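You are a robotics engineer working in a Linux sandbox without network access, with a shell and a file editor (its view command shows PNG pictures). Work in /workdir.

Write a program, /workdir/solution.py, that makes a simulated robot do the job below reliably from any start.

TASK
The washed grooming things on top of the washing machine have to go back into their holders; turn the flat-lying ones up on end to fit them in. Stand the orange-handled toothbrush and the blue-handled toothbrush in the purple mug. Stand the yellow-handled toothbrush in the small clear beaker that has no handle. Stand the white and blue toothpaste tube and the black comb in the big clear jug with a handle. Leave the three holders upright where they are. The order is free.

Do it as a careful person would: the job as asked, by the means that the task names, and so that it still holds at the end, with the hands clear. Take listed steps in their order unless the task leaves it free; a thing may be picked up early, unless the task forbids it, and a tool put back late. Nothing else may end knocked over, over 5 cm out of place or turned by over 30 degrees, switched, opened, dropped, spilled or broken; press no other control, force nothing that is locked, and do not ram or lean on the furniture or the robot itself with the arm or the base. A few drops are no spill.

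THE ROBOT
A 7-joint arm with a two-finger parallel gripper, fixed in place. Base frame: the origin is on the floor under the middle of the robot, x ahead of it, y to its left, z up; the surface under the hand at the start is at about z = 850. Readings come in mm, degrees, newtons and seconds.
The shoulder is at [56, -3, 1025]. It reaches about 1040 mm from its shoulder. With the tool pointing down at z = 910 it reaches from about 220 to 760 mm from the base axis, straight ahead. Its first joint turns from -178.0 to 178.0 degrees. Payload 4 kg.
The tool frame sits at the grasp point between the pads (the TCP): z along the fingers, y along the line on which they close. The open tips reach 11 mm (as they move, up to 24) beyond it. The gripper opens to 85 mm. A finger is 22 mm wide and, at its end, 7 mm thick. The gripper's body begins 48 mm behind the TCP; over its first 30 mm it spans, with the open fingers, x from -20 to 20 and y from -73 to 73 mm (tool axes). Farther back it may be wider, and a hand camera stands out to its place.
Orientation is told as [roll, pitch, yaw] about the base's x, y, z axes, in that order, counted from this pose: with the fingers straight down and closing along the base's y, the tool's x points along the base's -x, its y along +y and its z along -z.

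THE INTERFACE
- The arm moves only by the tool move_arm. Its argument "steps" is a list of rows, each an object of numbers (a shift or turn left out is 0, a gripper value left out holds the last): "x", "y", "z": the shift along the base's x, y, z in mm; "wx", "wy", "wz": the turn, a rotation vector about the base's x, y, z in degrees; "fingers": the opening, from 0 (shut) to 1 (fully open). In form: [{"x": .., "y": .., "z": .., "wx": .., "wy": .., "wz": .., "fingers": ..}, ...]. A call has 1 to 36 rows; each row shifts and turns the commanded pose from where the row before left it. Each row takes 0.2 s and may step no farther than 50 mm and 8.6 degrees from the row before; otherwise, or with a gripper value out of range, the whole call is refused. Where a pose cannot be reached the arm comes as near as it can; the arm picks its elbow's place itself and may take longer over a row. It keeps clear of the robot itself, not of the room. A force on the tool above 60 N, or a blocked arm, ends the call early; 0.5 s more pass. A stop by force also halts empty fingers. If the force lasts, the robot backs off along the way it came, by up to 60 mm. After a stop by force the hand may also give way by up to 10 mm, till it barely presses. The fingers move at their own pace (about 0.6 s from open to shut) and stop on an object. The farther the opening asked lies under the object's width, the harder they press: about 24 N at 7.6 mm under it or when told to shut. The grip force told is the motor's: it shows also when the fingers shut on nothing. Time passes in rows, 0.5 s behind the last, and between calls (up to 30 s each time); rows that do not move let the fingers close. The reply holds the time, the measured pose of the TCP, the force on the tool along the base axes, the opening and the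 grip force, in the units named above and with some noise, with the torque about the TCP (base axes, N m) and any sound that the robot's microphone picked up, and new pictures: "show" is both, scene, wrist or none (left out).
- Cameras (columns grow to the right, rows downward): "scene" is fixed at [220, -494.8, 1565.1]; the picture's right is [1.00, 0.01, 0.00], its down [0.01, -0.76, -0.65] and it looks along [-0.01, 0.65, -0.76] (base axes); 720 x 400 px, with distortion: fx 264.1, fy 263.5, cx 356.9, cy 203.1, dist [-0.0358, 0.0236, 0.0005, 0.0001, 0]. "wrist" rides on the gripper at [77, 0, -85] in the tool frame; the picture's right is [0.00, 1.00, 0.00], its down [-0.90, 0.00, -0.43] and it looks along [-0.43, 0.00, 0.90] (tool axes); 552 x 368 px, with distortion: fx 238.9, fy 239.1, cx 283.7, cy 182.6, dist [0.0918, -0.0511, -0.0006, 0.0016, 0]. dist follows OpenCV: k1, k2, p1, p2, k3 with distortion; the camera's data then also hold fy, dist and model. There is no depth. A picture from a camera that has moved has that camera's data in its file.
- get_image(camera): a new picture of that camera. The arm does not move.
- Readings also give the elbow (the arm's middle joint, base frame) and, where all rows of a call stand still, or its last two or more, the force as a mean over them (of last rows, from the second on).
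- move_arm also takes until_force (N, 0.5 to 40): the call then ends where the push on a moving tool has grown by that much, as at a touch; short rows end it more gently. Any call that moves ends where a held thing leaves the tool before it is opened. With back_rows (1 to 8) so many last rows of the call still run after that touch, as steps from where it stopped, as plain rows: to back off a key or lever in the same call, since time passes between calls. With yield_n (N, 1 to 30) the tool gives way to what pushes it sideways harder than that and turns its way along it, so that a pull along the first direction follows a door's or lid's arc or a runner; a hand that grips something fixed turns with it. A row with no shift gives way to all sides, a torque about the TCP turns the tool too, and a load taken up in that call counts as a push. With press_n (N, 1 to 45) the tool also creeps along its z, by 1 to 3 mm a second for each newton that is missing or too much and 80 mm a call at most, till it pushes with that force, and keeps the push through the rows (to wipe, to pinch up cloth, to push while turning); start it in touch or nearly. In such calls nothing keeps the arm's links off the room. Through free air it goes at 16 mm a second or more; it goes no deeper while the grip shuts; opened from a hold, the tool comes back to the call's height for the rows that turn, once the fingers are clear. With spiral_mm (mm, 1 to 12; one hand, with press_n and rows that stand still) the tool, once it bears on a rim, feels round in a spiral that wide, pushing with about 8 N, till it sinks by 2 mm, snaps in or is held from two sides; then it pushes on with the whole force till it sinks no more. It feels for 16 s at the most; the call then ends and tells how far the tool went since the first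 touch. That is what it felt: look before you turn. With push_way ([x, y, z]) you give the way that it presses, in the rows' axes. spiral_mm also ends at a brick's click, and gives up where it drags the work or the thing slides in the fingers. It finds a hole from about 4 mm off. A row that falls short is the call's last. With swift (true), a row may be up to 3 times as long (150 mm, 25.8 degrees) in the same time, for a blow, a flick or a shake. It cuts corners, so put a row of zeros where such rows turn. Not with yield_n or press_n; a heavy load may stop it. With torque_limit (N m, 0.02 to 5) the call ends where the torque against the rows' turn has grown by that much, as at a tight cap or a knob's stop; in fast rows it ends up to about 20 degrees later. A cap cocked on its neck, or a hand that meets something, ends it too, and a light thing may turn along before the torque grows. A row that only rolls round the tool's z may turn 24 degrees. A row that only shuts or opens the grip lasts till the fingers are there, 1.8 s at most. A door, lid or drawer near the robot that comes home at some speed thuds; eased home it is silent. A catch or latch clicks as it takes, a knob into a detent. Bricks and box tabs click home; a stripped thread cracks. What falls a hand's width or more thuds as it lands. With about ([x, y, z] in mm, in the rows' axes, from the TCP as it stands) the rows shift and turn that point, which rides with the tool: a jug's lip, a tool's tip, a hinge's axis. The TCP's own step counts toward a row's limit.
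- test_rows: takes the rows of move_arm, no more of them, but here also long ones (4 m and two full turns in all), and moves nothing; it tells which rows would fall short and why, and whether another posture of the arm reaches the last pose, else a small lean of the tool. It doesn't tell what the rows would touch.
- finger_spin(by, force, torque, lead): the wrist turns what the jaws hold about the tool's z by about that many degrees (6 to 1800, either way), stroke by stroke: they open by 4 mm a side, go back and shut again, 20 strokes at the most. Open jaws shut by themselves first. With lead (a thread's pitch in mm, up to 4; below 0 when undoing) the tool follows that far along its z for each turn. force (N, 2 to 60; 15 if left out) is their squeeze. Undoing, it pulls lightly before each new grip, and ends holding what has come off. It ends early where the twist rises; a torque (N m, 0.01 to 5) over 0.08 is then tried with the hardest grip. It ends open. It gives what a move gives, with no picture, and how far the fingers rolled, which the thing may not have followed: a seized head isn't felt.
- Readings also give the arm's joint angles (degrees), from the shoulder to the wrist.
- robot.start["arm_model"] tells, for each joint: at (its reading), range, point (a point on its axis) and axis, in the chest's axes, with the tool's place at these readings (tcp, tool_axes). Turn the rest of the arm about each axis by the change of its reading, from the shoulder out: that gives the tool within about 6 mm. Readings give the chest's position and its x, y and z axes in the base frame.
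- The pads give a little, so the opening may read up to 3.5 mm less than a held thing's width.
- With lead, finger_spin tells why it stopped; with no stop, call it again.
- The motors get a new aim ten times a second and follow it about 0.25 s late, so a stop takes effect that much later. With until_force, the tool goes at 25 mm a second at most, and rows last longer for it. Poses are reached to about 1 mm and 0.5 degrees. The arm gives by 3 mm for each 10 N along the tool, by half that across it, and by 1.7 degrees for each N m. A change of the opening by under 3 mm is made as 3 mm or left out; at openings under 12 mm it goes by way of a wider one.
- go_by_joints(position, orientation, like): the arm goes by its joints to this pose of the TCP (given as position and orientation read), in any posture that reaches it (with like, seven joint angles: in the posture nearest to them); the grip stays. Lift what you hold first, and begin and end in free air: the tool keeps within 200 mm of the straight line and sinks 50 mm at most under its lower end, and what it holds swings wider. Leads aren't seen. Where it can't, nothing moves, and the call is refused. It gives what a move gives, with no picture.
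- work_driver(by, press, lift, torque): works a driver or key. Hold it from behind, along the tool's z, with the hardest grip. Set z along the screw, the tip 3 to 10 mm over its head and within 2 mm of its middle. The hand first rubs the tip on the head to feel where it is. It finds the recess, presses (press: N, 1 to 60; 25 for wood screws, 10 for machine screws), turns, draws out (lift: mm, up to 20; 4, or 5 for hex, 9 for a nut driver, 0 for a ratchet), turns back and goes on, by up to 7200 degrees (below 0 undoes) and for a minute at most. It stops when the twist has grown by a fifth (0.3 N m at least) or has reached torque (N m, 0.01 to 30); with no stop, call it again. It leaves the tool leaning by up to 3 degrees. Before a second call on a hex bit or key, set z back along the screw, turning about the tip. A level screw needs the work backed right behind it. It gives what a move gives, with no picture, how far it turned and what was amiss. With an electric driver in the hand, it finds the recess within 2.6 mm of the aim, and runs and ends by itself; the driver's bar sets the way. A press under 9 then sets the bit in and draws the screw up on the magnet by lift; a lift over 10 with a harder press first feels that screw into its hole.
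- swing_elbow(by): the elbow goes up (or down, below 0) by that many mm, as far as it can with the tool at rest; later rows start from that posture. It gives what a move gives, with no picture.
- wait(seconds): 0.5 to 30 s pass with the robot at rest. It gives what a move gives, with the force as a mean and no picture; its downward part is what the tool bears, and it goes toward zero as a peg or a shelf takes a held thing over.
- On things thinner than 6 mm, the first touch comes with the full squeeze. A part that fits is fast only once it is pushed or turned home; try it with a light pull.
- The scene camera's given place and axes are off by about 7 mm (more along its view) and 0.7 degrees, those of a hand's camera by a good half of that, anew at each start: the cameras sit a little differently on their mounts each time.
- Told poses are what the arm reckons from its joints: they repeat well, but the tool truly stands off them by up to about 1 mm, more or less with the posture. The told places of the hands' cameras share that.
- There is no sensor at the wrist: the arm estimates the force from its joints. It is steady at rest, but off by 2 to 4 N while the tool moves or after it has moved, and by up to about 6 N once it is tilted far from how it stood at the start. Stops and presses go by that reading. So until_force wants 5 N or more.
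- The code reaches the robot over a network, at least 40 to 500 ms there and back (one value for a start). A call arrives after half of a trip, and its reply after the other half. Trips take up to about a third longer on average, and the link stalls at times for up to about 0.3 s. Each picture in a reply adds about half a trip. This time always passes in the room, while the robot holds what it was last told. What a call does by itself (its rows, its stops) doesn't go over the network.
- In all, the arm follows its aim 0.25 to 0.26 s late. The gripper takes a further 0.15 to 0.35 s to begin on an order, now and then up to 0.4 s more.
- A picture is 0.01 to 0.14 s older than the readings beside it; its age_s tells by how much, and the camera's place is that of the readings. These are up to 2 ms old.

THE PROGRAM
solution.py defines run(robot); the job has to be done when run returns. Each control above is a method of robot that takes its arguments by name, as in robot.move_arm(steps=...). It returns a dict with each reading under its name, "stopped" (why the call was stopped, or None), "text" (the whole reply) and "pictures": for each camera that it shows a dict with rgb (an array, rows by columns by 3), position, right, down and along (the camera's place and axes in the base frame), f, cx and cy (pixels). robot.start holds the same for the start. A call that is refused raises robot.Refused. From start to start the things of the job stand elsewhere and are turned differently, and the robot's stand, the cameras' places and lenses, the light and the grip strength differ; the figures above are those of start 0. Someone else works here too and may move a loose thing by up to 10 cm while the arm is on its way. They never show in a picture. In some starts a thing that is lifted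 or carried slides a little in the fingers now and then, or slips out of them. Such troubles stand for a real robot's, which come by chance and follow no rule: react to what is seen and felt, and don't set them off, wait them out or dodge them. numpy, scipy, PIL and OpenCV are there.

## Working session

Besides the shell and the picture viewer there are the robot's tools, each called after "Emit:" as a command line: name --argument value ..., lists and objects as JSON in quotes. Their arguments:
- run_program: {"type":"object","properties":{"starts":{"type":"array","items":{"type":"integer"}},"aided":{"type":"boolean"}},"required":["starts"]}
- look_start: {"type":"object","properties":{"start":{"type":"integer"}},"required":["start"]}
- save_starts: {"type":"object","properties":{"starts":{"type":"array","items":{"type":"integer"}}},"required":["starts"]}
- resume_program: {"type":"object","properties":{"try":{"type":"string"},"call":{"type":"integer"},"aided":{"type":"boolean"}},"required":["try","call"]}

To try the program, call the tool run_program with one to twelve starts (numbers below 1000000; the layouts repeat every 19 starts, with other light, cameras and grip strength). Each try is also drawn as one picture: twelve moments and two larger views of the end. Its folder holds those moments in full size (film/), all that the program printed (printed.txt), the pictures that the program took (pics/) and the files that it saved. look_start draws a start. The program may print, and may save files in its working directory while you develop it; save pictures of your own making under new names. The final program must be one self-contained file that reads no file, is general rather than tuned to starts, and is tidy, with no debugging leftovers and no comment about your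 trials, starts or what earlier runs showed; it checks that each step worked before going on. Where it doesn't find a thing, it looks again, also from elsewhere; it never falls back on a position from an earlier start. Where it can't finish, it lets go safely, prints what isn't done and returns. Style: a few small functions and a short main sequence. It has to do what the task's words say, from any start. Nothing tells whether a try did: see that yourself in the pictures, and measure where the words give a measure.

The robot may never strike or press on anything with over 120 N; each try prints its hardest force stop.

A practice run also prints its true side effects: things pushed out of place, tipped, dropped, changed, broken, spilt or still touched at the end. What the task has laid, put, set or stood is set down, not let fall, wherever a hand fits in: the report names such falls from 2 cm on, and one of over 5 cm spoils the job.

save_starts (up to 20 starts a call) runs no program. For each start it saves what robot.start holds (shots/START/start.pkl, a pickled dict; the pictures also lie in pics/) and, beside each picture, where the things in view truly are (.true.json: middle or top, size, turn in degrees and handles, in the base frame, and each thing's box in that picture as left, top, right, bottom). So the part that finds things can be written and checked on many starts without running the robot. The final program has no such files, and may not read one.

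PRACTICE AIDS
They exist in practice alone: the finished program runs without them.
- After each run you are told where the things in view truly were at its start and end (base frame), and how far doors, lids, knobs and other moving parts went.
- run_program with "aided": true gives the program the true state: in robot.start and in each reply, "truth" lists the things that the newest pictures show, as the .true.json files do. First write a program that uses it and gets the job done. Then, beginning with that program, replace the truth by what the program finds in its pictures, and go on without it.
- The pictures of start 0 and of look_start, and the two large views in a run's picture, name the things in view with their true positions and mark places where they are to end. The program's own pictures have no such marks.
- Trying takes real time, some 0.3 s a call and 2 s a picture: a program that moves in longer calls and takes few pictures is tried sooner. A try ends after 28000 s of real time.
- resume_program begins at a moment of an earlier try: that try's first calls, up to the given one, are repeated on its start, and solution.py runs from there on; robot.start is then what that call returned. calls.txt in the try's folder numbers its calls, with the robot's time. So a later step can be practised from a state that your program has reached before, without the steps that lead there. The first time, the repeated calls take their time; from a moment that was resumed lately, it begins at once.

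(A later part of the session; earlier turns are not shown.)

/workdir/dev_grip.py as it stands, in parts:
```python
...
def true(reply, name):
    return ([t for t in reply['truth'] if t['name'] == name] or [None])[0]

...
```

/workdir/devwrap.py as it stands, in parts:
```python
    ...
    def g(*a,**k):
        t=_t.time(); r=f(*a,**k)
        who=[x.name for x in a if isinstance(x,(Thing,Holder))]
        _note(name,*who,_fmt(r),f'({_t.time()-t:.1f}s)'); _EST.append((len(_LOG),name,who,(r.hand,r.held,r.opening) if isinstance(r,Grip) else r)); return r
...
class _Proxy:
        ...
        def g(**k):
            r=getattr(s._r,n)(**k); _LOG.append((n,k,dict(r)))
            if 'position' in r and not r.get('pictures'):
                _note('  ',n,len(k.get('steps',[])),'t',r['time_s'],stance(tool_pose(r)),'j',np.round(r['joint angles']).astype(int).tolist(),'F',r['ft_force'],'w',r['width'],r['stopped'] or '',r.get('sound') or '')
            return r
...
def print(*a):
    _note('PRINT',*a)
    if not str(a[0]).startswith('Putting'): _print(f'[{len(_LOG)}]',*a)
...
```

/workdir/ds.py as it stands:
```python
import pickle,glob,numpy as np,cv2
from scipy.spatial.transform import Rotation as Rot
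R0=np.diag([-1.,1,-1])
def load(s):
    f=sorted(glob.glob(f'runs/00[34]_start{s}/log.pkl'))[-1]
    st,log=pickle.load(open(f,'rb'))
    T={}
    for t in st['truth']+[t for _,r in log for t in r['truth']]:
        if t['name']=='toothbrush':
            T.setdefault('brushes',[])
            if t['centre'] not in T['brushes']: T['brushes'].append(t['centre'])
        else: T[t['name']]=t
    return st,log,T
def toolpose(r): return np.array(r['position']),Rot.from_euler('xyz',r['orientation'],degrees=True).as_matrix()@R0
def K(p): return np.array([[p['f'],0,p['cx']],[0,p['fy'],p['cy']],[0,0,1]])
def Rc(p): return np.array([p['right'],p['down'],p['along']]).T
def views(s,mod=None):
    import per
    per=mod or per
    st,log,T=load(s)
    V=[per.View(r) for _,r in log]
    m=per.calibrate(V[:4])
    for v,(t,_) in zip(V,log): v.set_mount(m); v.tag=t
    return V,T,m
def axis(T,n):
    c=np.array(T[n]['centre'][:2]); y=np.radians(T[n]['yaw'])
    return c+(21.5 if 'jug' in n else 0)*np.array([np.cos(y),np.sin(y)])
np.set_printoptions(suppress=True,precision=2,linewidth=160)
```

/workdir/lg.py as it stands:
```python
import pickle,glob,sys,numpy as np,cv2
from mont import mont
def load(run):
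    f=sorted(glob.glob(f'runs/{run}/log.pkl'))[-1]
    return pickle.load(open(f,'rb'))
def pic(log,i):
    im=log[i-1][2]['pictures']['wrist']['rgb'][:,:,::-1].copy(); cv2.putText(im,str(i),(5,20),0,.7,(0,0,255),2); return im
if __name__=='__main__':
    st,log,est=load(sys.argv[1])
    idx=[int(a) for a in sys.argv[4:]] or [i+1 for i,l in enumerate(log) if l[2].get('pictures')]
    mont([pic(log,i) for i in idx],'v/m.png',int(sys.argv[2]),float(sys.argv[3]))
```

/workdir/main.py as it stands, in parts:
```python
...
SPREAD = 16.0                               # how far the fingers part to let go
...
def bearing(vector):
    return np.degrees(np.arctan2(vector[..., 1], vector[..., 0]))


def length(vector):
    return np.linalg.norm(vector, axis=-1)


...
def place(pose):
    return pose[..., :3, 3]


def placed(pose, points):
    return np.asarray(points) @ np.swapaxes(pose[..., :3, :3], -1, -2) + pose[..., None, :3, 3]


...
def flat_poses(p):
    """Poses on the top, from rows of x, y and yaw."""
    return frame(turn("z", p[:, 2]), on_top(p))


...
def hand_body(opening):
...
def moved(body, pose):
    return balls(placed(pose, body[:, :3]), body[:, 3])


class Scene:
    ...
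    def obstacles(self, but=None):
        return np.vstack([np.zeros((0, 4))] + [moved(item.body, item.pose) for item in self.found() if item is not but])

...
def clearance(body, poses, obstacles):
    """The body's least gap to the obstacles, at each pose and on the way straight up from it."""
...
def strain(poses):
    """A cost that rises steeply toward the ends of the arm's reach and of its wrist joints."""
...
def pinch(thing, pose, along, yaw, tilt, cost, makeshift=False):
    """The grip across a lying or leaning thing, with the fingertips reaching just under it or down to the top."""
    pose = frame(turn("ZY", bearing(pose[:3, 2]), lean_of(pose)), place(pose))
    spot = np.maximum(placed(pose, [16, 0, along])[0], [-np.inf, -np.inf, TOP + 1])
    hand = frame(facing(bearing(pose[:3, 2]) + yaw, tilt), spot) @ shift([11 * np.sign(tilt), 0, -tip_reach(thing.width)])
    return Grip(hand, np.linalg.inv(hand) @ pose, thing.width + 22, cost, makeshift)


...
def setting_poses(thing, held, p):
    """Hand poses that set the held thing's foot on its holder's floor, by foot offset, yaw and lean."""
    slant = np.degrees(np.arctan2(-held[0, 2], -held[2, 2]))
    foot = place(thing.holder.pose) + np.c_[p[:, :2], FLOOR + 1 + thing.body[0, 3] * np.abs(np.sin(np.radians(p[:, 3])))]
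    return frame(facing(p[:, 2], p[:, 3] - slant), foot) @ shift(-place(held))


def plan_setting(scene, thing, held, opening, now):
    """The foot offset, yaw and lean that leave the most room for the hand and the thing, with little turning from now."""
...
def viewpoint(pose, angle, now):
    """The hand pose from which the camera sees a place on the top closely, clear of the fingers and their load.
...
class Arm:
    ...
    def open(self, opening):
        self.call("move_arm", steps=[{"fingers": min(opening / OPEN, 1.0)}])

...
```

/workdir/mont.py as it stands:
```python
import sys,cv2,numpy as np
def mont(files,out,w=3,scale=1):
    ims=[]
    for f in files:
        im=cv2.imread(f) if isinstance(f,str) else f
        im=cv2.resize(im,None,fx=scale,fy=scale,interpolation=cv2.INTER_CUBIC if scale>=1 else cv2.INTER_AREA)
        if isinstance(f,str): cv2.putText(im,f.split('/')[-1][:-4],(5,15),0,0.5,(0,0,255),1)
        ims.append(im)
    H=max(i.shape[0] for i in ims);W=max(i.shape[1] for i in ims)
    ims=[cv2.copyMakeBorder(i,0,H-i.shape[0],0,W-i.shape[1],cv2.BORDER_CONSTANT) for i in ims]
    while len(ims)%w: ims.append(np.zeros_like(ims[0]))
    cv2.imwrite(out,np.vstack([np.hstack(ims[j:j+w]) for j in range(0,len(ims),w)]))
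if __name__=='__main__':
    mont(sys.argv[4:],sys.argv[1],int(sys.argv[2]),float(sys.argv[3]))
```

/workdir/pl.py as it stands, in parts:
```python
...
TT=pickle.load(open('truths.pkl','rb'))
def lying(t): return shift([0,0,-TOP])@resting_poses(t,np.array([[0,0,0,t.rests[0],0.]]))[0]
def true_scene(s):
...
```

```bash
cd /workdir && ls; ls shots | wc -l; ls runs/018_start20; cat pl.py; cat t12.py; python3 - <<'E'
import json,glob
for s in (0,1,2):
    f=sorted(glob.glob(f'shots/{s}/pics/*scene*.true.json'))[0]
    d=json.load(open(f))
    d=d if isinstance(d,list) else d.get('things',d)
    print(s)
    for t in d: print('  ',{k:v for k,v in t.items() if k!='box'})
    break
E
```

```text
a.txt
b.txt
base_dev.py
cal.py
crop.py
dev_drop.py
dev_grip.py
dev_hold.py
dev_tube.py
devwrap.py
ds.py
ev.py
evh.py
evt.py
fit_t.py
he.pkl
he.py
he2.py
he3.py
ih.py
lay.py
learn.py
learn2.py
lg.py
main.py
main_v1.py
main_v2.py
main_v3.py
main_v4.py
mk.sh
mont.py
mv.py
off.py
ortho.py
per.py
pics
pl.py
runs
shots
sl.py
solution.py
start0
t1.py
t10.py
t11.py
t12.py
t13.py
t14.py
t2.py
t3.py
t4.py
t5.py
t6.py
t7.py
t8.py
t9.py
tab.py
tr.py
truths.pkl
tt.py
tv.py
unroll.py
v
19
calls.txt
dbg.txt
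film
film.png
log.pkl
pics
printed.txt
solution.py
from main import *
import ds,t6,sys,pickle,os
np.set_printoptions(suppress=True,precision=0,linewidth=200)
if not os.path.exists('truths.pkl'): pickle.dump([ds.load(s)[2] for s in range(19)],open('truths.pkl','wb'))
TT=pickle.load(open('truths.pkl','rb'))
def lying(t): return shift([0,0,-TOP])@resting_poses(t,np.array([[0,0,0,t.rests[0],0.]]))[0]
def true_scene(s):
    T=TT[s]; tr=t6.truth(T['brushes'],s); sc=Scene(flat_poses(tr[None])[0]); a=tr[2]+5
    for h,n in zip(sc.holders,('purple tooth mug','measuring jug','rinsing beaker')):
        h.pose=frame(turn('z',T[n]['yaw']+180.),[*ds.axis(T,n),TOP])
    t=T['mint paste tube']; sc.things[0].pose=frame(turn('z',t['yaw']+90.),[*t['centre'][:2],TOP])
    t=T['comb']; sc.things[1].pose=frame(turn('z',float(t['yaw'])),[*t['centre'][:2],TOP])@lying(sc.things[1])
    for th,xy in zip(sc.things[2:],([512,-191],[422,-181],[464,46])):
        th.pose=frame(turn('z',a-90),[*(tr[:2]+(turn('z',a)@[xy[0]-600,xy[1]+20,0])[:2]),TOP])@lying(th)
    return sc
def heading(p): return float(bearing(place(p))-stance(p)[3])
if __name__=='__main__':
  for s in (map(int,sys.argv[2:]) if sys.argv[2:] else range(19)):
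    sc=true_scene(s); out=[]
    for th in sc.things[:int(sys.argv[1])]:
        g=plan_grip(sc,th,np.eye(4)); gap=clearance(hand_body(g.opening),g.hand,sc.obstacles(but=th)); th.pose=None
        op=(th.width if g.opening!=60 else 12)+SPREAD
        c=plan_setting(sc,th,g.held,op,viewpoint(th.holder.pose,55,g.hand)); p=setting_poses(th,g.held,c[None])[0]
        hg,lg_=clearance(hand_body(op),p,sc.obstacles()),clearance(moved(th.body,g.held),p,sc.obstacles())
        th.pose,th.stowed=p@g.held,True
        out.append(f"{th.name[:4]} o{g.opening:.0f} h{heading(g.hand):.0f} t{stance(g.hand)[4]:.0f} c{g.cost:.1f} s{strain(g.hand):.1f} g{gap:.0f} -> h{heading(p):.0f} f{length(c[:2]):.0f} l{c[3]:.0f} s{strain(p):.1f} g{hg:.0f}/{lg_:.0f}")
    print(s,' | '.join(out),flush=True)
from main import *
import lg,time
np.set_printoptions(suppress=True,precision=1,linewidth=200)
def views(run,idx):
    st,log,est=lg.load(run); mount=[e[3] for e in est if e[1]=='calibrate'][-1]
    return [View(log[i-1][2],mount) for i in idx],log,est
def show(t,r): print(t.name,placed(r[0],[79*UP])[0],'az %.0f lean %.0f fit %.2f'%(bearing(r[0][:3,2]),lean_of(r[0]),r[1]))
if __name__=='__main__':
    sc=Scene(np.eye(4)); tb=sc.things[0]
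    v,log,est=views('015_start17',[48]); t=time.time()
    show(tb,locate_loose(tb,v,np.vstack([[381,549.4],around(shift([381,549.4,0]),120,5)]),[0],0.15)); print(time.time()-t)
    v,log,est=views('015_start20',[1]*0)
    for i,n,w,r in est:
        if n=='locate_loose' and 'tube' in w[0] and 50<i<100:
            print(i,placed(r[0],[35*UP])[0],round(r[1],2))
            pics=[j for j in range(i-3,i+1) if log[j-1][2].get('pictures')]
            if log[pics[-1]-1][2]['position'][2]<1170:
                v=views('015_start20',pics)[0]; t=time.time()
                show(tb,locate_loose(tb,v,around(middle_of(tb,r[0]),30,5),range(16,80,15))); print(time.time()-t)
0
   {'name': 'toothbrush', 'centre': [421.0, -221.0, 856.0], 'size': [12.0, 17.0, 184.0], 'yaw': 22.0, 'tilt': 90, 'foot_top_z': [850.0, 862.0]}
   {'name': 'purple tooth mug', 'centre': [679.0, -16.0, 894.0], 'size': [76.0, 72.0, 88.0], 'yaw': -98.0, 'tilt': 0, 'foot_top_z': [850.0, 938.0]}
   {'name': 'toothbrush', 'centre': [510.0, -229.0, 856.0], 'size': [12.0, 17.0, 184.0], 'yaw': 22.0, 'tilt': 90, 'foot_top_z': [850.0, 862.0]}
   {'name': 'mint paste tube', 'centre': [506.0, 224.0, 929.0], 'size': [48.0, 35.0, 158.0], 'yaw': -176.0, 'tilt': 0, 'foot_top_z': [850.0, 1008.0]}
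   {'name': 'measuring jug', 'centre': [638.0, -225.0, 913.0], 'size': [139.0, 96.0, 125.0], 'yaw': -167.0, 'tilt': 0, 'foot_top_z': [850.0, 975.0]}
   {'name': 'comb', 'centre': [574.0, -10.0, 852.0], 'size': [160.0, 33.0, 5.0], 'yaw': 63.0, 'tilt': 0, 'foot_top_z': [850.0, 855.0]}
   {'name': 'toothbrush', 'centre': [461.0, 6.0, 856.0], 'size': [12.0, 17.0, 184.0], 'yaw': 22.0, 'tilt': 90, 'foot_top_z': [850.0, 862.0]}
   {'name': 'rinsing beaker', 'centre': [732.0, 201.0, 893.0], 'size': [68.0, 65.0, 85.0], 'yaw': 142.0, 'tilt': 0, 'foot_top_z': [850.0, 935.0]}
   {'name': 'washing machine programme dial', 'centre': [324.0, 10.0, 760.0], 'handles': [[321.0, 11.0, 760.0]], 'moves': 'turns', 'axis': [1.0, -0.09, 0.0], 'pivot': [335.0, 9.0, 760.0], 'now': 0.0, 'shut_open': [0.0, 300.0]}
   {'name': 'washing machine soap drawer', 'centre': [427.0, 195.0, 747.0], 'handles': [[354.0, 186.0, 757.0]], 'moves': 'slides', 'axis': [-1.0, 0.09, 0.0], 'now': 0.0, 'shut_open': [0.0, 160.0]}
```

```bash
cd /workdir && python3 - <<'E'
from pl import *
import glob,lg,collections
names=collections.Counter()
for s in range(19):
    sc=true_scene(s); T=TT[s]; inv=np.linalg.inv(sc.top)
    loc=lambda p: placed(inv,[p])[0][:2].round().astype(int).tolist()
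    print(s,'top',place(sc.top)[:2],round(float(bearing(sc.top[:3,0]))),'tube',loc(place(sc.things[0].pose)),*[f'{h.name} {loc(place(h.pose))}' for h in sc.holders],[ (k,loc(v['centre']),v.get('size')) for k,v in T.items() if isinstance(v,dict) and k not in('purple tooth mug','measuring jug','rinsing beaker','comb','mint paste tube','toothbrush') and v['centre'][2]>845])
for r in sorted(glob.glob('runs/01[45]*')):
    st,log,est=lg.load(r[5:])
    seen={t['name']:(t['centre'],t.get('size')) for x in log[:12] for t in x[2].get('truth',[]) if t['centre'][2]>845 and t['name'] not in('purple tooth mug','measuring jug','rinsing beaker','comb','mint paste tube','toothbrush')}
    top=[e[3][0] for e in est if e[1]=='locate_top'][-1]
    print(r,{k:(placed(np.linalg.inv(top),[v[0]])[0].round().tolist(),v[1]) for k,v in seen.items()})
E
```

```text
0 top [600. -20.] -5 tube [-115, 235] mug [78, 11] jug [35, -208] beaker [112, 232] [('hair wax jar lid', [159, 134], [41.0, 41.0, 10.0]), ('hair wax jar', [159, 134], [46.0, 46.0, 34.0]), ('mouthwash bottle cap', [-180, -467], [34.0, 34.0, 20.0]), ('mouthwash bottle', [-180, -467], [60.0, 60.0, 168.0]), ('cold cream jar lid', [-69, -468], [61.0, 61.0, 15.0]), ('cold cream jar', [-69, -468], [68.0, 68.0, 53.0]), ('washer tap lever', [373, -118], None), ('folded glasses', [40, -518], [138.0, 50.0, 41.0]), ('ultrasonic cleaner lid', [230, -522], None), ('ultrasonic cleaner', [216, -523], [208.0, 160.0, 106.0]), ('hand soap bottle pump', [325, 386], None), ('vitamin jar', [331, 374], [50.0, 50.0, 103.0]), ('vitamin jar lid', [331, 374], [45.0, 45.0, 16.0]), ('hand soap bottle', [330, 382], [68.0, 54.0, 136.0]), ('floss picks box', [359, 436], [52.0, 16.0, 170.0])]
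1 top [473. 375.] 40 tube [208, 240] mug [164, 28] jug [124, -222] beaker [-82, 225] [('mouthwash bottle cap', [-181, -467], [34.0, 34.0, 20.0]), ('hair wax jar lid', [160, 134], [41.0, 41.0, 10.0]), ('hair wax jar', [160, 134], [46.0, 46.0, 34.0]), ('mouthwash bottle', [-181, -467], [60.0, 60.0, 168.0]), ('cold cream jar lid', [-70, -468], [61.0, 61.0, 15.0]), ('cold cream jar', [-70, -468], [68.0, 68.0, 53.0]), ('washer tap lever', [373, -119], None), ('ultrasonic cleaner lid', [231, -522], None), ('folded glasses', [40, -519], [138.0, 50.0, 41.0]), ('ultrasonic cleaner', [217, -524], [208.0, 160.0, 106.0]), ('washing machine cord', [391, -256], None), ('washing machine plug', [441, -254], [36.0, 40.0, 45.0]), ('hand soap bottle pump', [326, 385], None), ('hand soap bottle', [331, 382], [68.0, 54.0, 136.0]), ('basin tap lever', [272, 639], None), ('vitamin jar', [332, 373], [50.0, 50.0, 103.0])]
2 top [438. 340.] 40 tube [44, 227] mug [146, -15] jug [152, -243] beaker [-60, 220] [('hair wax jar lid', [159, 133], [41.0, 41.0, 10.0]), ('hair wax jar', [159, 133], [46.0, 46.0, 34.0]), ('washer tap lever', [373, -120], None), ('mouthwash bottle cap', [-181, -467], [34.0, 34.0, 20.0]), ('mouthwash bottle', [-181, -467], [60.0, 60.0, 168.0]), ('cold cream jar lid', [-70, -469], [61.0, 61.0, 15.0]), ('cold cream jar', [-70, -469], [68.0, 68.0, 53.0]), ('folded glasses', [40, -520], [138.0, 50.0, 41.0]), ('ultrasonic cleaner lid', [230, -523], None), ('washing machine cord', [391, -256], None), ('ultrasonic cleaner', [215, -524], [208.0, 160.0, 106.0]), ('hand soap bottle pump', [326, 385], None), ('hand soap bottle', [331, 381], [68.0, 54.0, 136.0])]
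3 top [474. 304.] 40 tube [98, 193] mug [92, -21] jug [67, -223] beaker [-37, 236] [('hair wax jar lid', [159, 135], [41.0, 41.0, 10.0]), ('hair wax jar', [159, 135], [46.0, 46.0, 34.0]), ('vitamin jar', [330, 375], [50.0, 50.0, 103.0]), ('mouthwash bottle cap', [-180, -467], [34.0, 34.0, 20.0]), ('mouthwash bottle', [-180, -467], [60.0, 60.0, 168.0]), ('cold cream jar lid', [-69, -467], [61.0, 61.0, 15.0]), ('cold cream jar', [-69, -467], [68.0, 68.0, 53.0]), ('folded glasses', [41, -518], [138.0, 50.0, 41.0]), ('washer tap lever', [373, -117], None), ('ultrasonic cleaner lid', [232, -521], None), ('ultrasonic cleaner', [217, -523], [208.0, 160.0, 106.0]), ('washing machine plug', [442, -252], [36.0, 40.0, 45.0]), ('hand soap bottle pump', [325, 386], None), ('vitamin jar lid', [330, 375], [45.0, 45.0, 16.0]), ('hand soap bottle', [330, 383], [68.0, 54.0, 136.0]), ('floss picks box', [358, 437], [52.0, 16.0, 170.0])]
4 top [509. 340.] 40 tube [15, 240] mug [162, 225] jug [102, -98] beaker [-181, 237] [('hair wax jar lid', [158, 134], [41.0, 41.0, 10.0]), ('hair wax jar', [158, 134], [46.0, 46.0, 34.0]), ('mouthwash bottle cap', [-179, -468], [34.0, 34.0, 20.0]), ('mouthwash bottle', [-179, -468], [60.0, 60.0, 168.0]), ('cold cream jar lid', [-69, -469], [61.0, 61.0, 15.0]), ('cold cream jar', [-69, -469], [68.0, 68.0, 53.0]), ('washer tap lever', [372, -118], None), ('washing machine cord', [392, -255], None), ('washing machine plug', [441, -253], [36.0, 40.0, 45.0]), ('hand soap bottle pump', [325, 386], None), ('hand soap bottle', [329, 382], [68.0, 54.0, 136.0]), ('vitamin jar', [331, 374], [50.0, 50.0, 103.0])]
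5 top [438. 340.] 40 tube [205, 64] mug [-58, 48] jug [137, -89] beaker [-89, 236] [('hair wax jar lid', [160, 134], [41.0, 41.0, 10.0]), ('hair wax jar', [160, 134], [46.0, 46.0, 34.0]), ('washer tap lever', [372, -119], None), ('mouthwash bottle cap', [-181, -467], [34.0, 34.0, 20.0]), ('mouthwash bottle', [-181, -467], [60.0, 60.0, 168.0]), ('cold cream jar lid', [-70, -468], [61.0, 61.0, 15.0]), ('cold cream jar', [-70, -468], [68.0, 68.0, 53.0]), ('folded glasses', [40, -520], [138.0, 50.0, 41.0]), ('washing machine cord', [391, -256], None), ('ultrasonic cleaner lid', [230, -523], None), ('hand soap bottle pump', [326, 385], None), ('washing machine plug', [441, -253], [36.0, 40.0, 45.0]), ('hand soap bottle', [331, 381], [68.0, 54.0, 136.0])]
6 top [438. 340.] 40 tube [10, 244] mug [191, 37] jug [200, -259] beaker [86, 255] [('mouthwash bottle cap', [-181, -467], [34.0, 34.0, 20.0]), ('mouthwash bottle', [-181, -467], [60.0, 60.0, 168.0]), ('cold cream jar lid', [-70, -469], [61.0, 61.0, 15.0]), ('cold cream jar', [-70, -469], [68.0, 68.0, 53.0]), ('hair wax jar lid', [159, 133], [41.0, 41.0, 10.0]), ('hair wax jar', [159, 133], [46.0, 46.0, 34.0]), ('washer tap lever', [373, -120], None), ('folded glasses', [40, -520], [138.0, 50.0, 41.0]), ('washing machine cord', [391, -256], None), ('ultrasonic cleaner lid', [230, -523], None), ('ultrasonic cleaner', [215, -524], [208.0, 160.0, 106.0]), ('ultrasonic cleaner start button', [139, -591], None), ('washing machine plug', [440, -254], [36.0, 40.0, 45.0]), ('hand soap bottle pump', [326, 385], None), ('hand soap bottle', [331, 381], [68.0, 54.0, 136.0]), ('vitamin jar', [332, 373], [50.0, 50.0, 103.0])]
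7 top [438. 340.] 40 tube [-95, 226] mug [158, -3] jug [79, -175] beaker [32, -18] [('hair wax jar lid', [160, 134], [41.0, 41.0, 10.0]), ('hair wax jar', [160, 134], [46.0, 46.0, 34.0]), ('washer tap lever', [372, -119], None), ('mouthwash bottle cap', [-181, -467], [34.0, 34.0, 20.0]), ('mouthwash bottle', [-181, -467], [60.0, 60.0, 168.0]), ('cold cream jar lid', [-70, -468], [61.0, 61.0, 15.0]), ('cold cream jar', [-70, -468], [68.0, 68.0, 53.0]), ('folded glasses', [40, -520], [138.0, 50.0, 41.0]), ('washing machine plug', [441, -253], [36.0, 40.0, 45.0]), ('washing machine cord', [391, -256], None), ('ultrasonic cleaner lid', [230, -523], None), ('hand soap bottle pump', [326, 385], None)]
8 top [438. 340.] 40 tube [222, 66] mug [92, 46] jug [123, -96] beaker [-10, 225] [('mouthwash bottle', [-181, -467], [60.0, 60.0, 168.0]), ('hair wax jar lid', [160, 134], [41.0, 41.0, 10.0]), ('hair wax jar', [160, 134], [46.0, 46.0, 34.0]), ('washer tap lever', [372, -119], None), ('mouthwash bottle cap', [-181, -467], [34.0, 34.0, 20.0]), ('cold cream jar lid', [-70, -468], [61.0, 61.0, 15.0]), ('cold cream jar', [-70, -468], [68.0, 68.0, 53.0]), ('folded glasses', [40, -520], [138.0, 50.0, 41.0]), ('washing machine plug', [441, -253], [36.0, 40.0, 45.0]), ('washing machine cord', [391, -256], None), ('hand soap bottle pump', [326, 385], None), ('vitamin jar', [332, 373], [50.0, 50.0, 103.0]), ('vitamin jar lid', [332, 373], [45.0, 45.0, 16.0]), ('hand soap bottle', [331, 381], [68.0, 54.0, 136.0]), ('floss picks box', [360, 436], [52.0, 16.0, 170.0])]
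9 top [403. 375.] 40 tube [-16, 163] mug [229, 21] jug [127, -121] beaker [-167, 222] [('mouthwash bottle cap', [-179, -468], [34.0, 34.0, 20.0]), ('mouthwash bottle', [-179, -468], [60.0, 60.0, 168.0]), ('cold cream jar lid', [-68, -468], [61.0, 61.0, 15.0]), ('cold cream jar', [-68, -468], [68.0, 68.0, 53.0]), ('hair wax jar lid', [159, 135], [41.0, 41.0, 10.0]), ('hair wax jar', [159, 135], [46.0, 46.0, 34.0]), ('washer tap lever', [373, -117], None), ('folded glasses', [41, -518], [138.0, 50.0, 41.0]), ('washing machine plug', [442, -252], [36.0, 40.0, 45.0]), ('washing machine cord', [392, -255], None), ('ultrasonic cleaner lid', [232, -521], None), ('hand soap bottle pump', [325, 386], None), ('hand soap bottle', [330, 383], [68.0, 54.0, 136.0])]
10 top [438. 340.] 40 tube [209, -14] mug [67, 34] jug [74, -168] beaker [-117, 195] [('hair wax jar lid', [159, 133], [41.0, 41.0, 10.0]), ('hair wax jar', [159, 133], [46.0, 46.0, 34.0]), ('washer tap lever', [373, -120], None), ('mouthwash bottle cap', [-181, -467], [34.0, 34.0, 20.0]), ('mouthwash bottle', [-181, -467], [60.0, 60.0, 168.0]), ('cold cream jar lid', [-70, -469], [61.0, 61.0, 15.0]), ('cold cream jar', [-70, -469], [68.0, 68.0, 53.0]), ('folded glasses', [40, -520], [138.0, 50.0, 41.0]), ('washing machine plug', [440, -254], [36.0, 40.0, 45.0]), ('hand soap bottle pump', [326, 385], None), ('vitamin jar', [332, 373], [50.0, 50.0, 103.0]), ('washing machine cord', [391, -256], None), ('vitamin jar lid', [332, 373], [45.0, 45.0, 16.0]), ('hand soap bottle', [331, 381], [68.0, 54.0, 136.0])]
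11 top [473. 375.] 40 tube [6, 264] mug [-7, 23] jug [129, -211] beaker [181, 267] [('mouthwash bottle cap', [-181, -467], [34.0, 34.0, 20.0]), ('mouthwash bottle', [-181, -467], [60.0, 60.0, 168.0]), ('hair wax jar lid', [160, 134], [41.0, 41.0, 10.0]), ('hair wax jar', [160, 134], [46.0, 46.0, 34.0]), ('cold cream jar lid', [-70, -468], [61.0, 61.0, 15.0]), ('cold cream jar', [-70, -468], [68.0, 68.0, 53.0]), ('washer tap lever', [373, -119], None), ('ultrasonic cleaner lid', [231, -522], None), ('washing machine plug', [441, -254], [36.0, 40.0, 45.0]), ('folded glasses', [40, -519], [138.0, 50.0, 41.0]), ('ultrasonic cleaner', [217, -524], [208.0, 160.0, 106.0]), ('washing machine cord', [391, -256], None), ('hand soap bottle pump', [326, 385], None), ('vitamin jar', [332, 373], [50.0, 50.0, 103.0]), ('hand soap bottle', [331, 382], [68.0, 54.0, 136.0]), ('floss picks box', [361, 435], [52.0, 16.0, 170.0]), ('basin tap lever', [272, 639], None)]
12 top [473. 375.] 40 tube [235, 181] mug [6, -114] jug [141, -131] beaker [-177, 175] [('mouthwash bottle cap', [-181, -467], [34.0, 34.0, 20.0]), ('hair wax jar lid', [160, 134], [41.0, 41.0, 10.0]), ('hair wax jar', [160, 134], [46.0, 46.0, 34.0]), ('mouthwash bottle', [-181, -467], [60.0, 60.0, 168.0]), ('cold cream jar lid', [-70, -468], [61.0, 61.0, 15.0]), ('cold cream jar', [-70, -468], [68.0, 68.0, 53.0]), ('washer tap lever', [373, -119], None), ('washing machine plug', [441, -254], [36.0, 40.0, 45.0]), ('washing machine cord', [391, -256], None), ('ultrasonic cleaner lid', [231, -522], None), ('hand soap bottle pump', [326, 385], None), ('vitamin jar', [332, 373], [50.0, 50.0, 103.0]), ('vitamin jar lid', [332, 373], [45.0, 45.0, 16.0]), ('hand soap bottle', [331, 382], [68.0, 54.0, 136.0]), ('floss picks box', [361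, 435], [52.0, 16.0, 170.0])]
13 top [403. 375.] 40 tube [208, 215] mug [45, -61] jug [168, -121] beaker [56, 248] [('hair wax jar lid', [159, 135], [41.0, 41.0, 10.0]), ('hair wax jar', [159, 135], [46.0, 46.0, 34.0]), ('washer tap lever', [373, -117], None), ('mouthwash bottle cap', [-179, -468], [34.0, 34.0, 20.0]), ('mouthwash bottle', [-179, -468], [60.0, 60.0, 168.0]), ('cold cream jar lid', [-68, -468], [61.0, 61.0, 15.0]), ('cold cream jar', [-68, -468], [68.0, 68.0, 53.0]), ('folded glasses', [41, -518], [138.0, 50.0, 41.0]), ('washing machine plug', [442, -252], [36.0, 40.0, 45.0]), ('washing machine cord', [392, -255], None), ('ultrasonic cleaner lid', [232, -521], None), ('ultrasonic cleaner', [218, -522], [208.0, 160.0, 106.0]), ('hand soap bottle pump', [325, 386], None), ('hand soap bottle', [330, 383], [68.0, 54.0, 136.0]), ('basin tap lever', [269, 639], None), ('vitamin jar', [330, 375], [50.0, 50.0, 103.0])]
14 top [473. 304.] 40 tube [189, 263] mug [149, 3] jug [45, -198] beaker [-46, 162] [('hair wax jar lid', [160, 134], [41.0, 41.0, 10.0]), ('hair wax jar', [160, 134], [46.0, 46.0, 34.0]), ('vitamin jar', [332, 373], [50.0, 50.0, 103.0]), ('mouthwash bottle cap', [-180, -467], [34.0, 34.0, 20.0]), ('mouthwash bottle', [-180, -467], [60.0, 60.0, 168.0]), ('cold cream jar lid', [-70, -468], [61.0, 61.0, 15.0]), ('cold cream jar', [-70, -468], [68.0, 68.0, 53.0]), ('washer tap lever', [373, -119], None), ('folded glasses', [40, -519], [138.0, 50.0, 41.0]), ('ultrasonic cleaner lid', [231, -522], None), ('ultrasonic cleaner', [217, -524], [208.0, 160.0, 106.0]), ('washing machine plug', [441, -254], [36.0, 40.0, 45.0]), ('hand soap bottle pump', [327, 386], None), ('washing machine cord', [392, -255], None), ('vitamin jar lid', [332, 373], [45.0, 45.0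, 16.0]), ('hand soap bottle', [332, 381], [68.0, 54.0, 136.0]), ('floss picks box', [361, 435], [52.0, 16.0, 170.0])]
15 top [438. 340.] 40 tube [103, 251] mug [90, 32] jug [130, -198] beaker [-145, 206] [('mouthwash bottle cap', [-181, -467], [34.0, 34.0, 20.0]), ('mouthwash bottle', [-181, -467], [60.0, 60.0, 168.0]), ('hair wax jar lid', [160, 134], [41.0, 41.0, 10.0]), ('hair wax jar', [160, 134], [46.0, 46.0, 34.0]), ('washer tap lever', [372, -119], None), ('cold cream jar lid', [-70, -468], [61.0, 61.0, 15.0]), ('cold cream jar', [-70, -468], [68.0, 68.0, 53.0]), ('folded glasses', [40, -520], [138.0, 50.0, 41.0]), ('washing machine cord', [391, -256], None), ('ultrasonic cleaner lid', [230, -523], None), ('washing machine plug', [441, -253], [36.0, 40.0, 45.0]), ('hand soap bottle pump', [326, 385], None), ('hand soap bottle', [331, 381], [68.0, 54.0, 136.0]), ('basin tap lever', [272, 639], None), ('vitamin jar', [332, 373], [50.0, 50.0, 103.0])]
16 top [403. 375.] 40 tube [-48, 267] mug [212, -12] jug [168, -175] beaker [-183, 263] [('mouthwash bottle cap', [-179, -468], [34.0, 34.0, 20.0]), ('hair wax jar lid', [159, 135], [41.0, 41.0, 10.0]), ('hair wax jar', [159, 135], [46.0, 46.0, 34.0]), ('washer tap lever', [373, -117], None), ('mouthwash bottle', [-179, -468], [60.0, 60.0, 168.0]), ('cold cream jar lid', [-68, -468], [61.0, 61.0, 15.0]), ('cold cream jar', [-68, -468], [68.0, 68.0, 53.0]), ('folded glasses', [41, -518], [138.0, 50.0, 41.0]), ('washing machine plug', [442, -252], [36.0, 40.0, 45.0]), ('washing machine cord', [392, -255], None), ('ultrasonic cleaner lid', [232, -521], None), ('ultrasonic cleaner', [218, -522], [208.0, 160.0, 106.0]), ('vitamin jar', [330, 375], [50.0, 50.0, 103.0]), ('hand soap bottle pump', [325, 386], None), ('vitamin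 jar lid', [330, 375], [45.0, 45.0, 16.0]), ('hand soap bottle', [330, 383], [68.0, 54.0, 136.0])]
17 top [473. 304.] 40 tube [88, 250] mug [151, 18] jug [58, -203] beaker [-14, 267] [('mouthwash bottle cap', [-180, -467], [34.0, 34.0, 20.0]), ('mouthwash bottle', [-180, -467], [60.0, 60.0, 168.0]), ('cold cream jar lid', [-70, -468], [61.0, 61.0, 15.0]), ('hair wax jar lid', [160, 134], [41.0, 41.0, 10.0]), ('hair wax jar', [160, 134], [46.0, 46.0, 34.0]), ('vitamin jar', [332, 373], [50.0, 50.0, 103.0]), ('cold cream jar', [-70, -468], [68.0, 68.0, 53.0]), ('washer tap lever', [373, -119], None), ('folded glasses', [40, -519], [138.0, 50.0, 41.0]), ('ultrasonic cleaner lid', [231, -522], None), ('washing machine plug', [441, -254], [36.0, 40.0, 45.0]), ('washing machine cord', [392, -255], None), ('hand soap bottle pump', [327, 386], None), ('vitamin jar lid', [332, 373], [45.0, 45.0, 16.0]), ('hand soap bottle', [332, 381], [68.0, 54.0, 136.0]), ('floss picks box', [361, 435], [52.0, 16.0, 170.0])]
18 top [509. 340.] 40 tube [77, 204] mug [232, -25] jug [165, -164] beaker [100, -8] [('hair wax jar lid', [159, 135], [41.0, 41.0, 10.0]), ('hair wax jar', [159, 135], [46.0, 46.0, 34.0]), ('mouthwash bottle cap', [-179, -468], [34.0, 34.0, 20.0]), ('mouthwash bottle', [-179, -468], [60.0, 60.0, 168.0]), ('cold cream jar lid', [-68, -468], [61.0, 61.0, 15.0]), ('cold cream jar', [-68, -468], [68.0, 68.0, 53.0]), ('washer tap lever', [373, -117], None), ('washing machine plug', [442, -252], [36.0, 40.0, 45.0]), ('washing machine cord', [392, -255], None), ('ultrasonic cleaner lid', [231, -522], None), ('vitamin jar', [331, 374], [50.0, 50.0, 103.0]), ('hand soap bottle pump', [325, 386], None), ('vitamin jar lid', [331, 374], [45.0, 45.0, 16.0]), ('hand soap bottle', [329,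 382], [68.0, 54.0, 136.0]), ('floss picks box', [358, 437], [52.0, 16.0, 170.0])]
runs/014_start10 {'hair wax jar lid': ([160.0, 128.0, 33.0], [41.0, 41.0, 10.0]), 'hair wax jar': ([160.0, 128.0, 17.0], [46.0, 46.0, 34.0])}
runs/014_start11 {'mouthwash bottle cap': ([-164.0, -478.0, 201.0], [34.0, 34.0, 20.0]), 'mouthwash bottle': ([-164.0, -478.0, 124.0], [60.0, 60.0, 168.0]), 'cold cream jar lid': ([-53.0, -476.0, 89.0], [61.0, 61.0, 15.0]), 'cold cream jar': ([-53.0, -476.0, 66.0], [68.0, 68.0, 53.0]), 'folded glasses': ([58.0, -524.0, 61.0], [138.0, 50.0, 41.0]), 'hair wax jar lid': ([162.0, 131.0, 33.0], [41.0, 41.0, 10.0]), 'hair wax jar': ([162.0, 131.0, 17.0], [46.0, 46.0, 34.0])}
runs/014_start12 {'mouthwash bottle cap': ([-163.0, -477.0, 201.0], [34.0, 34.0, 20.0]), 'mouthwash bottle': ([-163.0, -477.0, 124.0], [60.0, 60.0, 168.0]), 'cold cream jar lid': ([-52.0, -474.0, 89.0], [61.0, 61.0, 15.0]), 'cold cream jar': ([-52.0, -474.0, 66.0], [68.0, 68.0, 53.0]), 'hair wax jar lid': ([159.0, 134.0, 33.0], [41.0, 41.0, 10.0]), 'hair wax jar': ([159.0, 134.0, 17.0], [46.0, 46.0, 34.0])}
runs/014_start14 {'hair wax jar lid': ([155.0, 132.0, 33.0], [41.0, 41.0, 10.0]), 'hair wax jar': ([155.0, 132.0, 17.0], [46.0, 46.0, 34.0]), 'mouthwash bottle cap': ([-186.0, -468.0, 201.0], [34.0, 34.0, 20.0]), 'mouthwash bottle': ([-186.0, -468.0, 124.0], [60.0, 60.0, 168.0]), 'cold cream jar lid': ([-76.0, -469.0, 89.0], [61.0, 61.0, 15.0]), 'cold cream jar': ([-76.0, -469.0, 66.0], [68.0, 68.0, 53.0])}
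runs/014_start15 {'mouthwash bottle cap': ([-161.0, -482.0, 201.0], [34.0, 34.0, 20.0]), 'mouthwash bottle': ([-161.0, -482.0, 124.0], [60.0, 60.0, 168.0]), 'cold cream jar lid': ([-50.0, -478.0, 89.0], [61.0, 61.0, 15.0]), 'cold cream jar': ([-50.0, -478.0, 66.0], [68.0, 68.0, 53.0]), 'folded glasses': ([61.0, -525.0, 61.0], [138.0, 50.0, 41.0]), 'hair wax jar lid': ([155.0, 132.0, 33.0], [41.0, 41.0, 10.0]), 'hair wax jar': ([155.0, 132.0, 17.0], [46.0, 46.0, 34.0])}
runs/014_start9 {'mouthwash bottle cap': ([-183.0, -463.0, 201.0], [34.0, 34.0, 20.0]), 'mouthwash bottle': ([-183.0, -463.0, 124.0], [60.0, 60.0, 168.0]), 'cold cream jar lid': ([-72.0, -465.0, 89.0], [61.0, 61.0, 15.0]), 'cold cream jar': ([-72.0, -465.0, 66.0], [68.0, 68.0, 53.0]), 'folded glasses': ([37.0, -516.0, 61.0], [138.0, 50.0, 41.0]), 'hair wax jar lid': ([161.0, 136.0, 33.0], [41.0, 41.0, 10.0]), 'hair wax jar': ([161.0, 136.0, 17.0], [46.0, 46.0, 34.0])}
runs/015_start16 {'mouthwash bottle cap': ([-169.0, -475.0, 201.0], [34.0, 34.0, 20.0]), 'hair wax jar lid': ([169.0, 127.0, 33.0], [41.0, 41.0, 10.0]), 'mouthwash bottle': ([-169.0, -475.0, 124.0], [60.0, 60.0, 168.0]), 'cold cream jar lid': ([-58.0, -475.0, 89.0], [61.0, 61.0, 15.0]), 'cold cream jar': ([-58.0, -475.0, 66.0], [68.0, 68.0, 53.0]), 'folded glasses': ([51.0, -525.0, 61.0], [138.0, 50.0, 41.0]), 'hair wax jar': ([169.0, 127.0, 17.0], [46.0, 46.0, 34.0])}
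runs/015_start17 {'mouthwash bottle cap': ([-165.0, -473.0, 201.0], [34.0, 34.0, 20.0]), 'mouthwash bottle': ([-165.0, -473.0, 124.0], [60.0, 60.0, 168.0]), 'cold cream jar lid': ([-55.0, -472.0, 89.0], [61.0, 61.0, 15.0]), 'cold cream jar': ([-55.0, -472.0, 66.0], [68.0, 68.0, 53.0]), 'hair wax jar lid': ([164.0, 134.0, 33.0], [41.0, 41.0, 10.0]), 'hair wax jar': ([164.0, 134.0, 17.0], [46.0, 46.0, 34.0])}
runs/015_start18 {'mouthwash bottle cap': ([-163.0, -470.0, 201.0], [34.0, 34.0, 20.0]), 'mouthwash bottle': ([-163.0, -470.0, 124.0], [60.0, 60.0, 168.0]), 'cold cream jar lid': ([-52.0, -469.0, 89.0], [61.0, 61.0, 15.0]), 'cold cream jar': ([-52.0, -469.0, 66.0], [68.0, 68.0, 53.0]), 'hair wax jar lid': ([169.0, 137.0, 33.0], [41.0, 41.0, 10.0])}
runs/015_start19 {'mouthwash bottle cap': ([-158.0, -484.0, 201.0], [34.0, 34.0, 20.0]), 'mouthwash bottle': ([-158.0, -484.0, 124.0], [60.0, 60.0, 168.0]), 'cold cream jar lid': ([-48.0, -480.0, 89.0], [61.0, 61.0, 15.0]), 'cold cream jar': ([-48.0, -480.0, 66.0], [68.0, 68.0, 53.0]), 'folded glasses': ([64.0, -526.0, 61.0], [138.0, 50.0, 41.0])}
runs/015_start20 {'mouthwash bottle cap': ([-182.0, -470.0, 201.0], [34.0, 34.0, 20.0]), 'mouthwash bottle': ([-182.0, -470.0, 124.0], [60.0, 60.0, 168.0]), 'cold cream jar lid': ([-71.0, -470.0, 89.0], [61.0, 61.0, 15.0]), 'cold cream jar': ([-71.0, -470.0, 66.0], [68.0, 68.0, 53.0]), 'hair wax jar lid': ([157.0, 132.0, 33.0], [41.0, 41.0, 10.0])}
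runs/015_start21 {'hair wax jar lid': ([159.0, 142.0, 33.0], [41.0, 41.0, 10.0]), 'hair wax jar': ([159.0, 142.0, 17.0], [46.0, 46.0, 34.0]), 'mouthwash bottle cap': ([-173.0, -464.0, 201.0], [34.0, 34.0, 20.0])}
runs/015_start22 {'mouthwash bottle cap': ([-164.0, -483.0, 201.0], [34.0, 34.0, 20.0]), 'mouthwash bottle': ([-164.0, -483.0, 124.0], [60.0, 60.0, 168.0]), 'cold cream jar lid': ([-54.0, -482.0, 89.0], [61.0, 61.0, 15.0]), 'cold cream jar': ([-54.0, -482.0, 66.0], [68.0, 68.0, 53.0]), 'hair wax jar lid': ([163.0, 125.0, 33.0], [41.0, 41.0, 10.0]), 'hair wax jar': ([163.0, 125.0, 17.0], [46.0, 46.0, 34.0])}
runs/015_start23 {'mouthwash bottle cap': ([-166.0, -478.0, 201.0], [34.0, 34.0, 20.0]), 'mouthwash bottle': ([-166.0, -478.0, 124.0], [60.0, 60.0, 168.0]), 'cold cream jar lid': ([-55.0, -478.0, 89.0], [61.0, 61.0, 15.0]), 'cold cream jar': ([-55.0, -478.0, 66.0], [68.0, 68.0, 53.0])}
```

```bash
cd /workdir && cat lg.py; python3 lg.py 021_start28 3 1 4 6 8 10 12 14 >/dev/null; grep -n "show" runs/021_start28/calls.txt | head -12 | cut -c1-100
```

```text
import pickle,glob,sys,numpy as np,cv2
from mont import mont
def load(run):
    f=sorted(glob.glob(f'runs/{run}/log.pkl'))[-1]
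    return pickle.load(open(f,'rb'))
def pic(log,i):
    im=log[i-1][2]['pictures']['wrist']['rgb'][:,:,::-1].copy(); cv2.putText(im,str(i),(5,20),0,.7,(0,0,255),2); return im
if __name__=='__main__':
    st,log,est=load(sys.argv[1])
    idx=[int(a) for a in sys.argv[4:]] or [i+1 for i,l in enumerate(log) if l[2].get('pictures')]
    mont([pic(log,i) for i in idx],'v/m.png',int(sys.argv[2]),float(sys.argv[3]))Traceback (most recent call last):
  File "/workdir/lg.py", line 11, in <module>
    mont([pic(log,i) for i in idx],'v/m.png',int(sys.argv[2]),float(sys.argv[3]))
          ~~~^^^^^^^
  File "/workdir/lg.py", line 7, in pic
    im=log[i-1][2]['pictures']['wrist']['rgb'][:,:,::-1].copy(); cv2.putText(im,str(i),(5,20),0,.7,(0,0,255),2); return im
       ~~~~~~~~~~~~~~~~~~~~~~~^^^^^^^^^
KeyError: 'wrist'
```

```bash
cd /workdir && cat > t15.py <<'E'
from pl import *
for along,tilt in [(130,30),(120,30),(110,30),(120,40),(110,40),(100,40),(110,45),(100,45),(100,50),(90,50)]:
    out=[]
    for s in (0,3,6,9,12,16):
        sc=true_scene(s); th=sc.things[0]
        pose=flat_poses(np.array([[500,200,0.]]))[0]@lying(th); g=pinch(th,pose,along,0,tilt,0); th.pose=None
        op=38+SPREAD
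        c=plan_setting(sc,th,g.held,op,viewpoint(th.holder.pose,55,g.hand)); p=setting_poses(th,g.held,c[None])[0]
        hg,lg_=clearance(hand_body(op),p,sc.obstacles()),clearance(moved(th.body,g.held),p,sc.obstacles())
        out.append(f"f{length(c[:2]):.0f} l{c[3]:.0f} s{strain(p):.1f} g{hg:.0f}/{lg_:.0f}")
    print(along,tilt,' | '.join(out),flush=True)
E
python3 t15.py
```

```text
130 30 f11 l4 s-0.3 g6/10 | f11 l4 s-0.3 g7/10 | f11 l4 s-0.3 g7/10 | f11 l4 s-0.3 g7/10 | f11 l4 s-0.3 g7/10 | f11 l4 s-0.3 g7/10
120 30 f6 l9 s-0.3 g1/7 | f6 l9 s-0.2 g1/7 | f6 l9 s-0.3 g1/7 | f6 l9 s-0.3 g1/7 | f6 l9 s-0.3 g1/7 | f6 l9 s-0.3 g1/7
110 30 f14 l0 s-0.3 g-6/8 | f14 l0 s-0.3 g-6/8 | f12 l-1 s-0.3 g-6/8 | f13 l-1 s-0.2 g-6/8 | f12 l-3 s-0.3 g-6/8 | f12 l-3 s-0.3 g-6/8
120 40 f11 l5 s-0.3 g4/10 | f12 l4 s-0.3 g3/9 | f9 l5 s-0.3 g4/10 | f10 l5 s-0.3 g4/10 | f12 l4 s-0.3 g3/9 | f9 l5 s-0.3 g4/10
110 40 f2 l11 s-0.2 g-0/8 | f1 l10 s-0.2 g-0/8 | f0 l10 s-0.3 g-0/10 | f2 l10 s-0.3 g-0/8 | f1 l10 s-0.3 g-0/9 | f2 l11 s-0.3 g-0/8
100 40 f11 l-1 s-0.3 g-6/10 | f13 l-1 s-0.3 g-6/8 | f14 l0 s-0.3 g-6/8 | f13 l-1 s-0.2 g-6/8 | f12 l-2 s-0.3 g-6/8 | f15 l0 s-0.3 g-6/8
110 45 f10 l6 s-0.3 g0/9 | f8 l7 s-0.3 g0/9 | f10 l5 s-0.3 g-0/10 | f8 l7 s-0.2 g0/9 | f10 l5 s-0.3 g-0/9 | f10 l5 s-0.3 g-0/10
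100 45 f2 l2 s-0.3 g-7/20 | f8 l6 s-0.3 g-6/18 | f3 l2 s-0.3 g-7/20 | f8 l6 s-0.3 g-6/18 | f8 l6 s-0.3 g-6/18 | f3 l2 s-0.3 g-7/20
100 50 f1 l11 s-0.3 g-3/7 | f2 l11 s-0.3 g-3/9 | f5 l10 s-0.3 g-3/13 | f1 l10 s-0.3 g-3/10 | f1 l10 s-0.3 g-3/10 | f1 l10 s-0.3 g-3/10
90 50 f13 l-2 s-0.3 g-7/8 | f13 l-1 s-0.3 g-7/9 | f13 l-1 s-0.3 g-7/9 | f9 l-5 s-0.3 g-7/9 | f12 l-2 s-0.3 g-7/9 | f13 l-7 s-0.2 g-4/5
```

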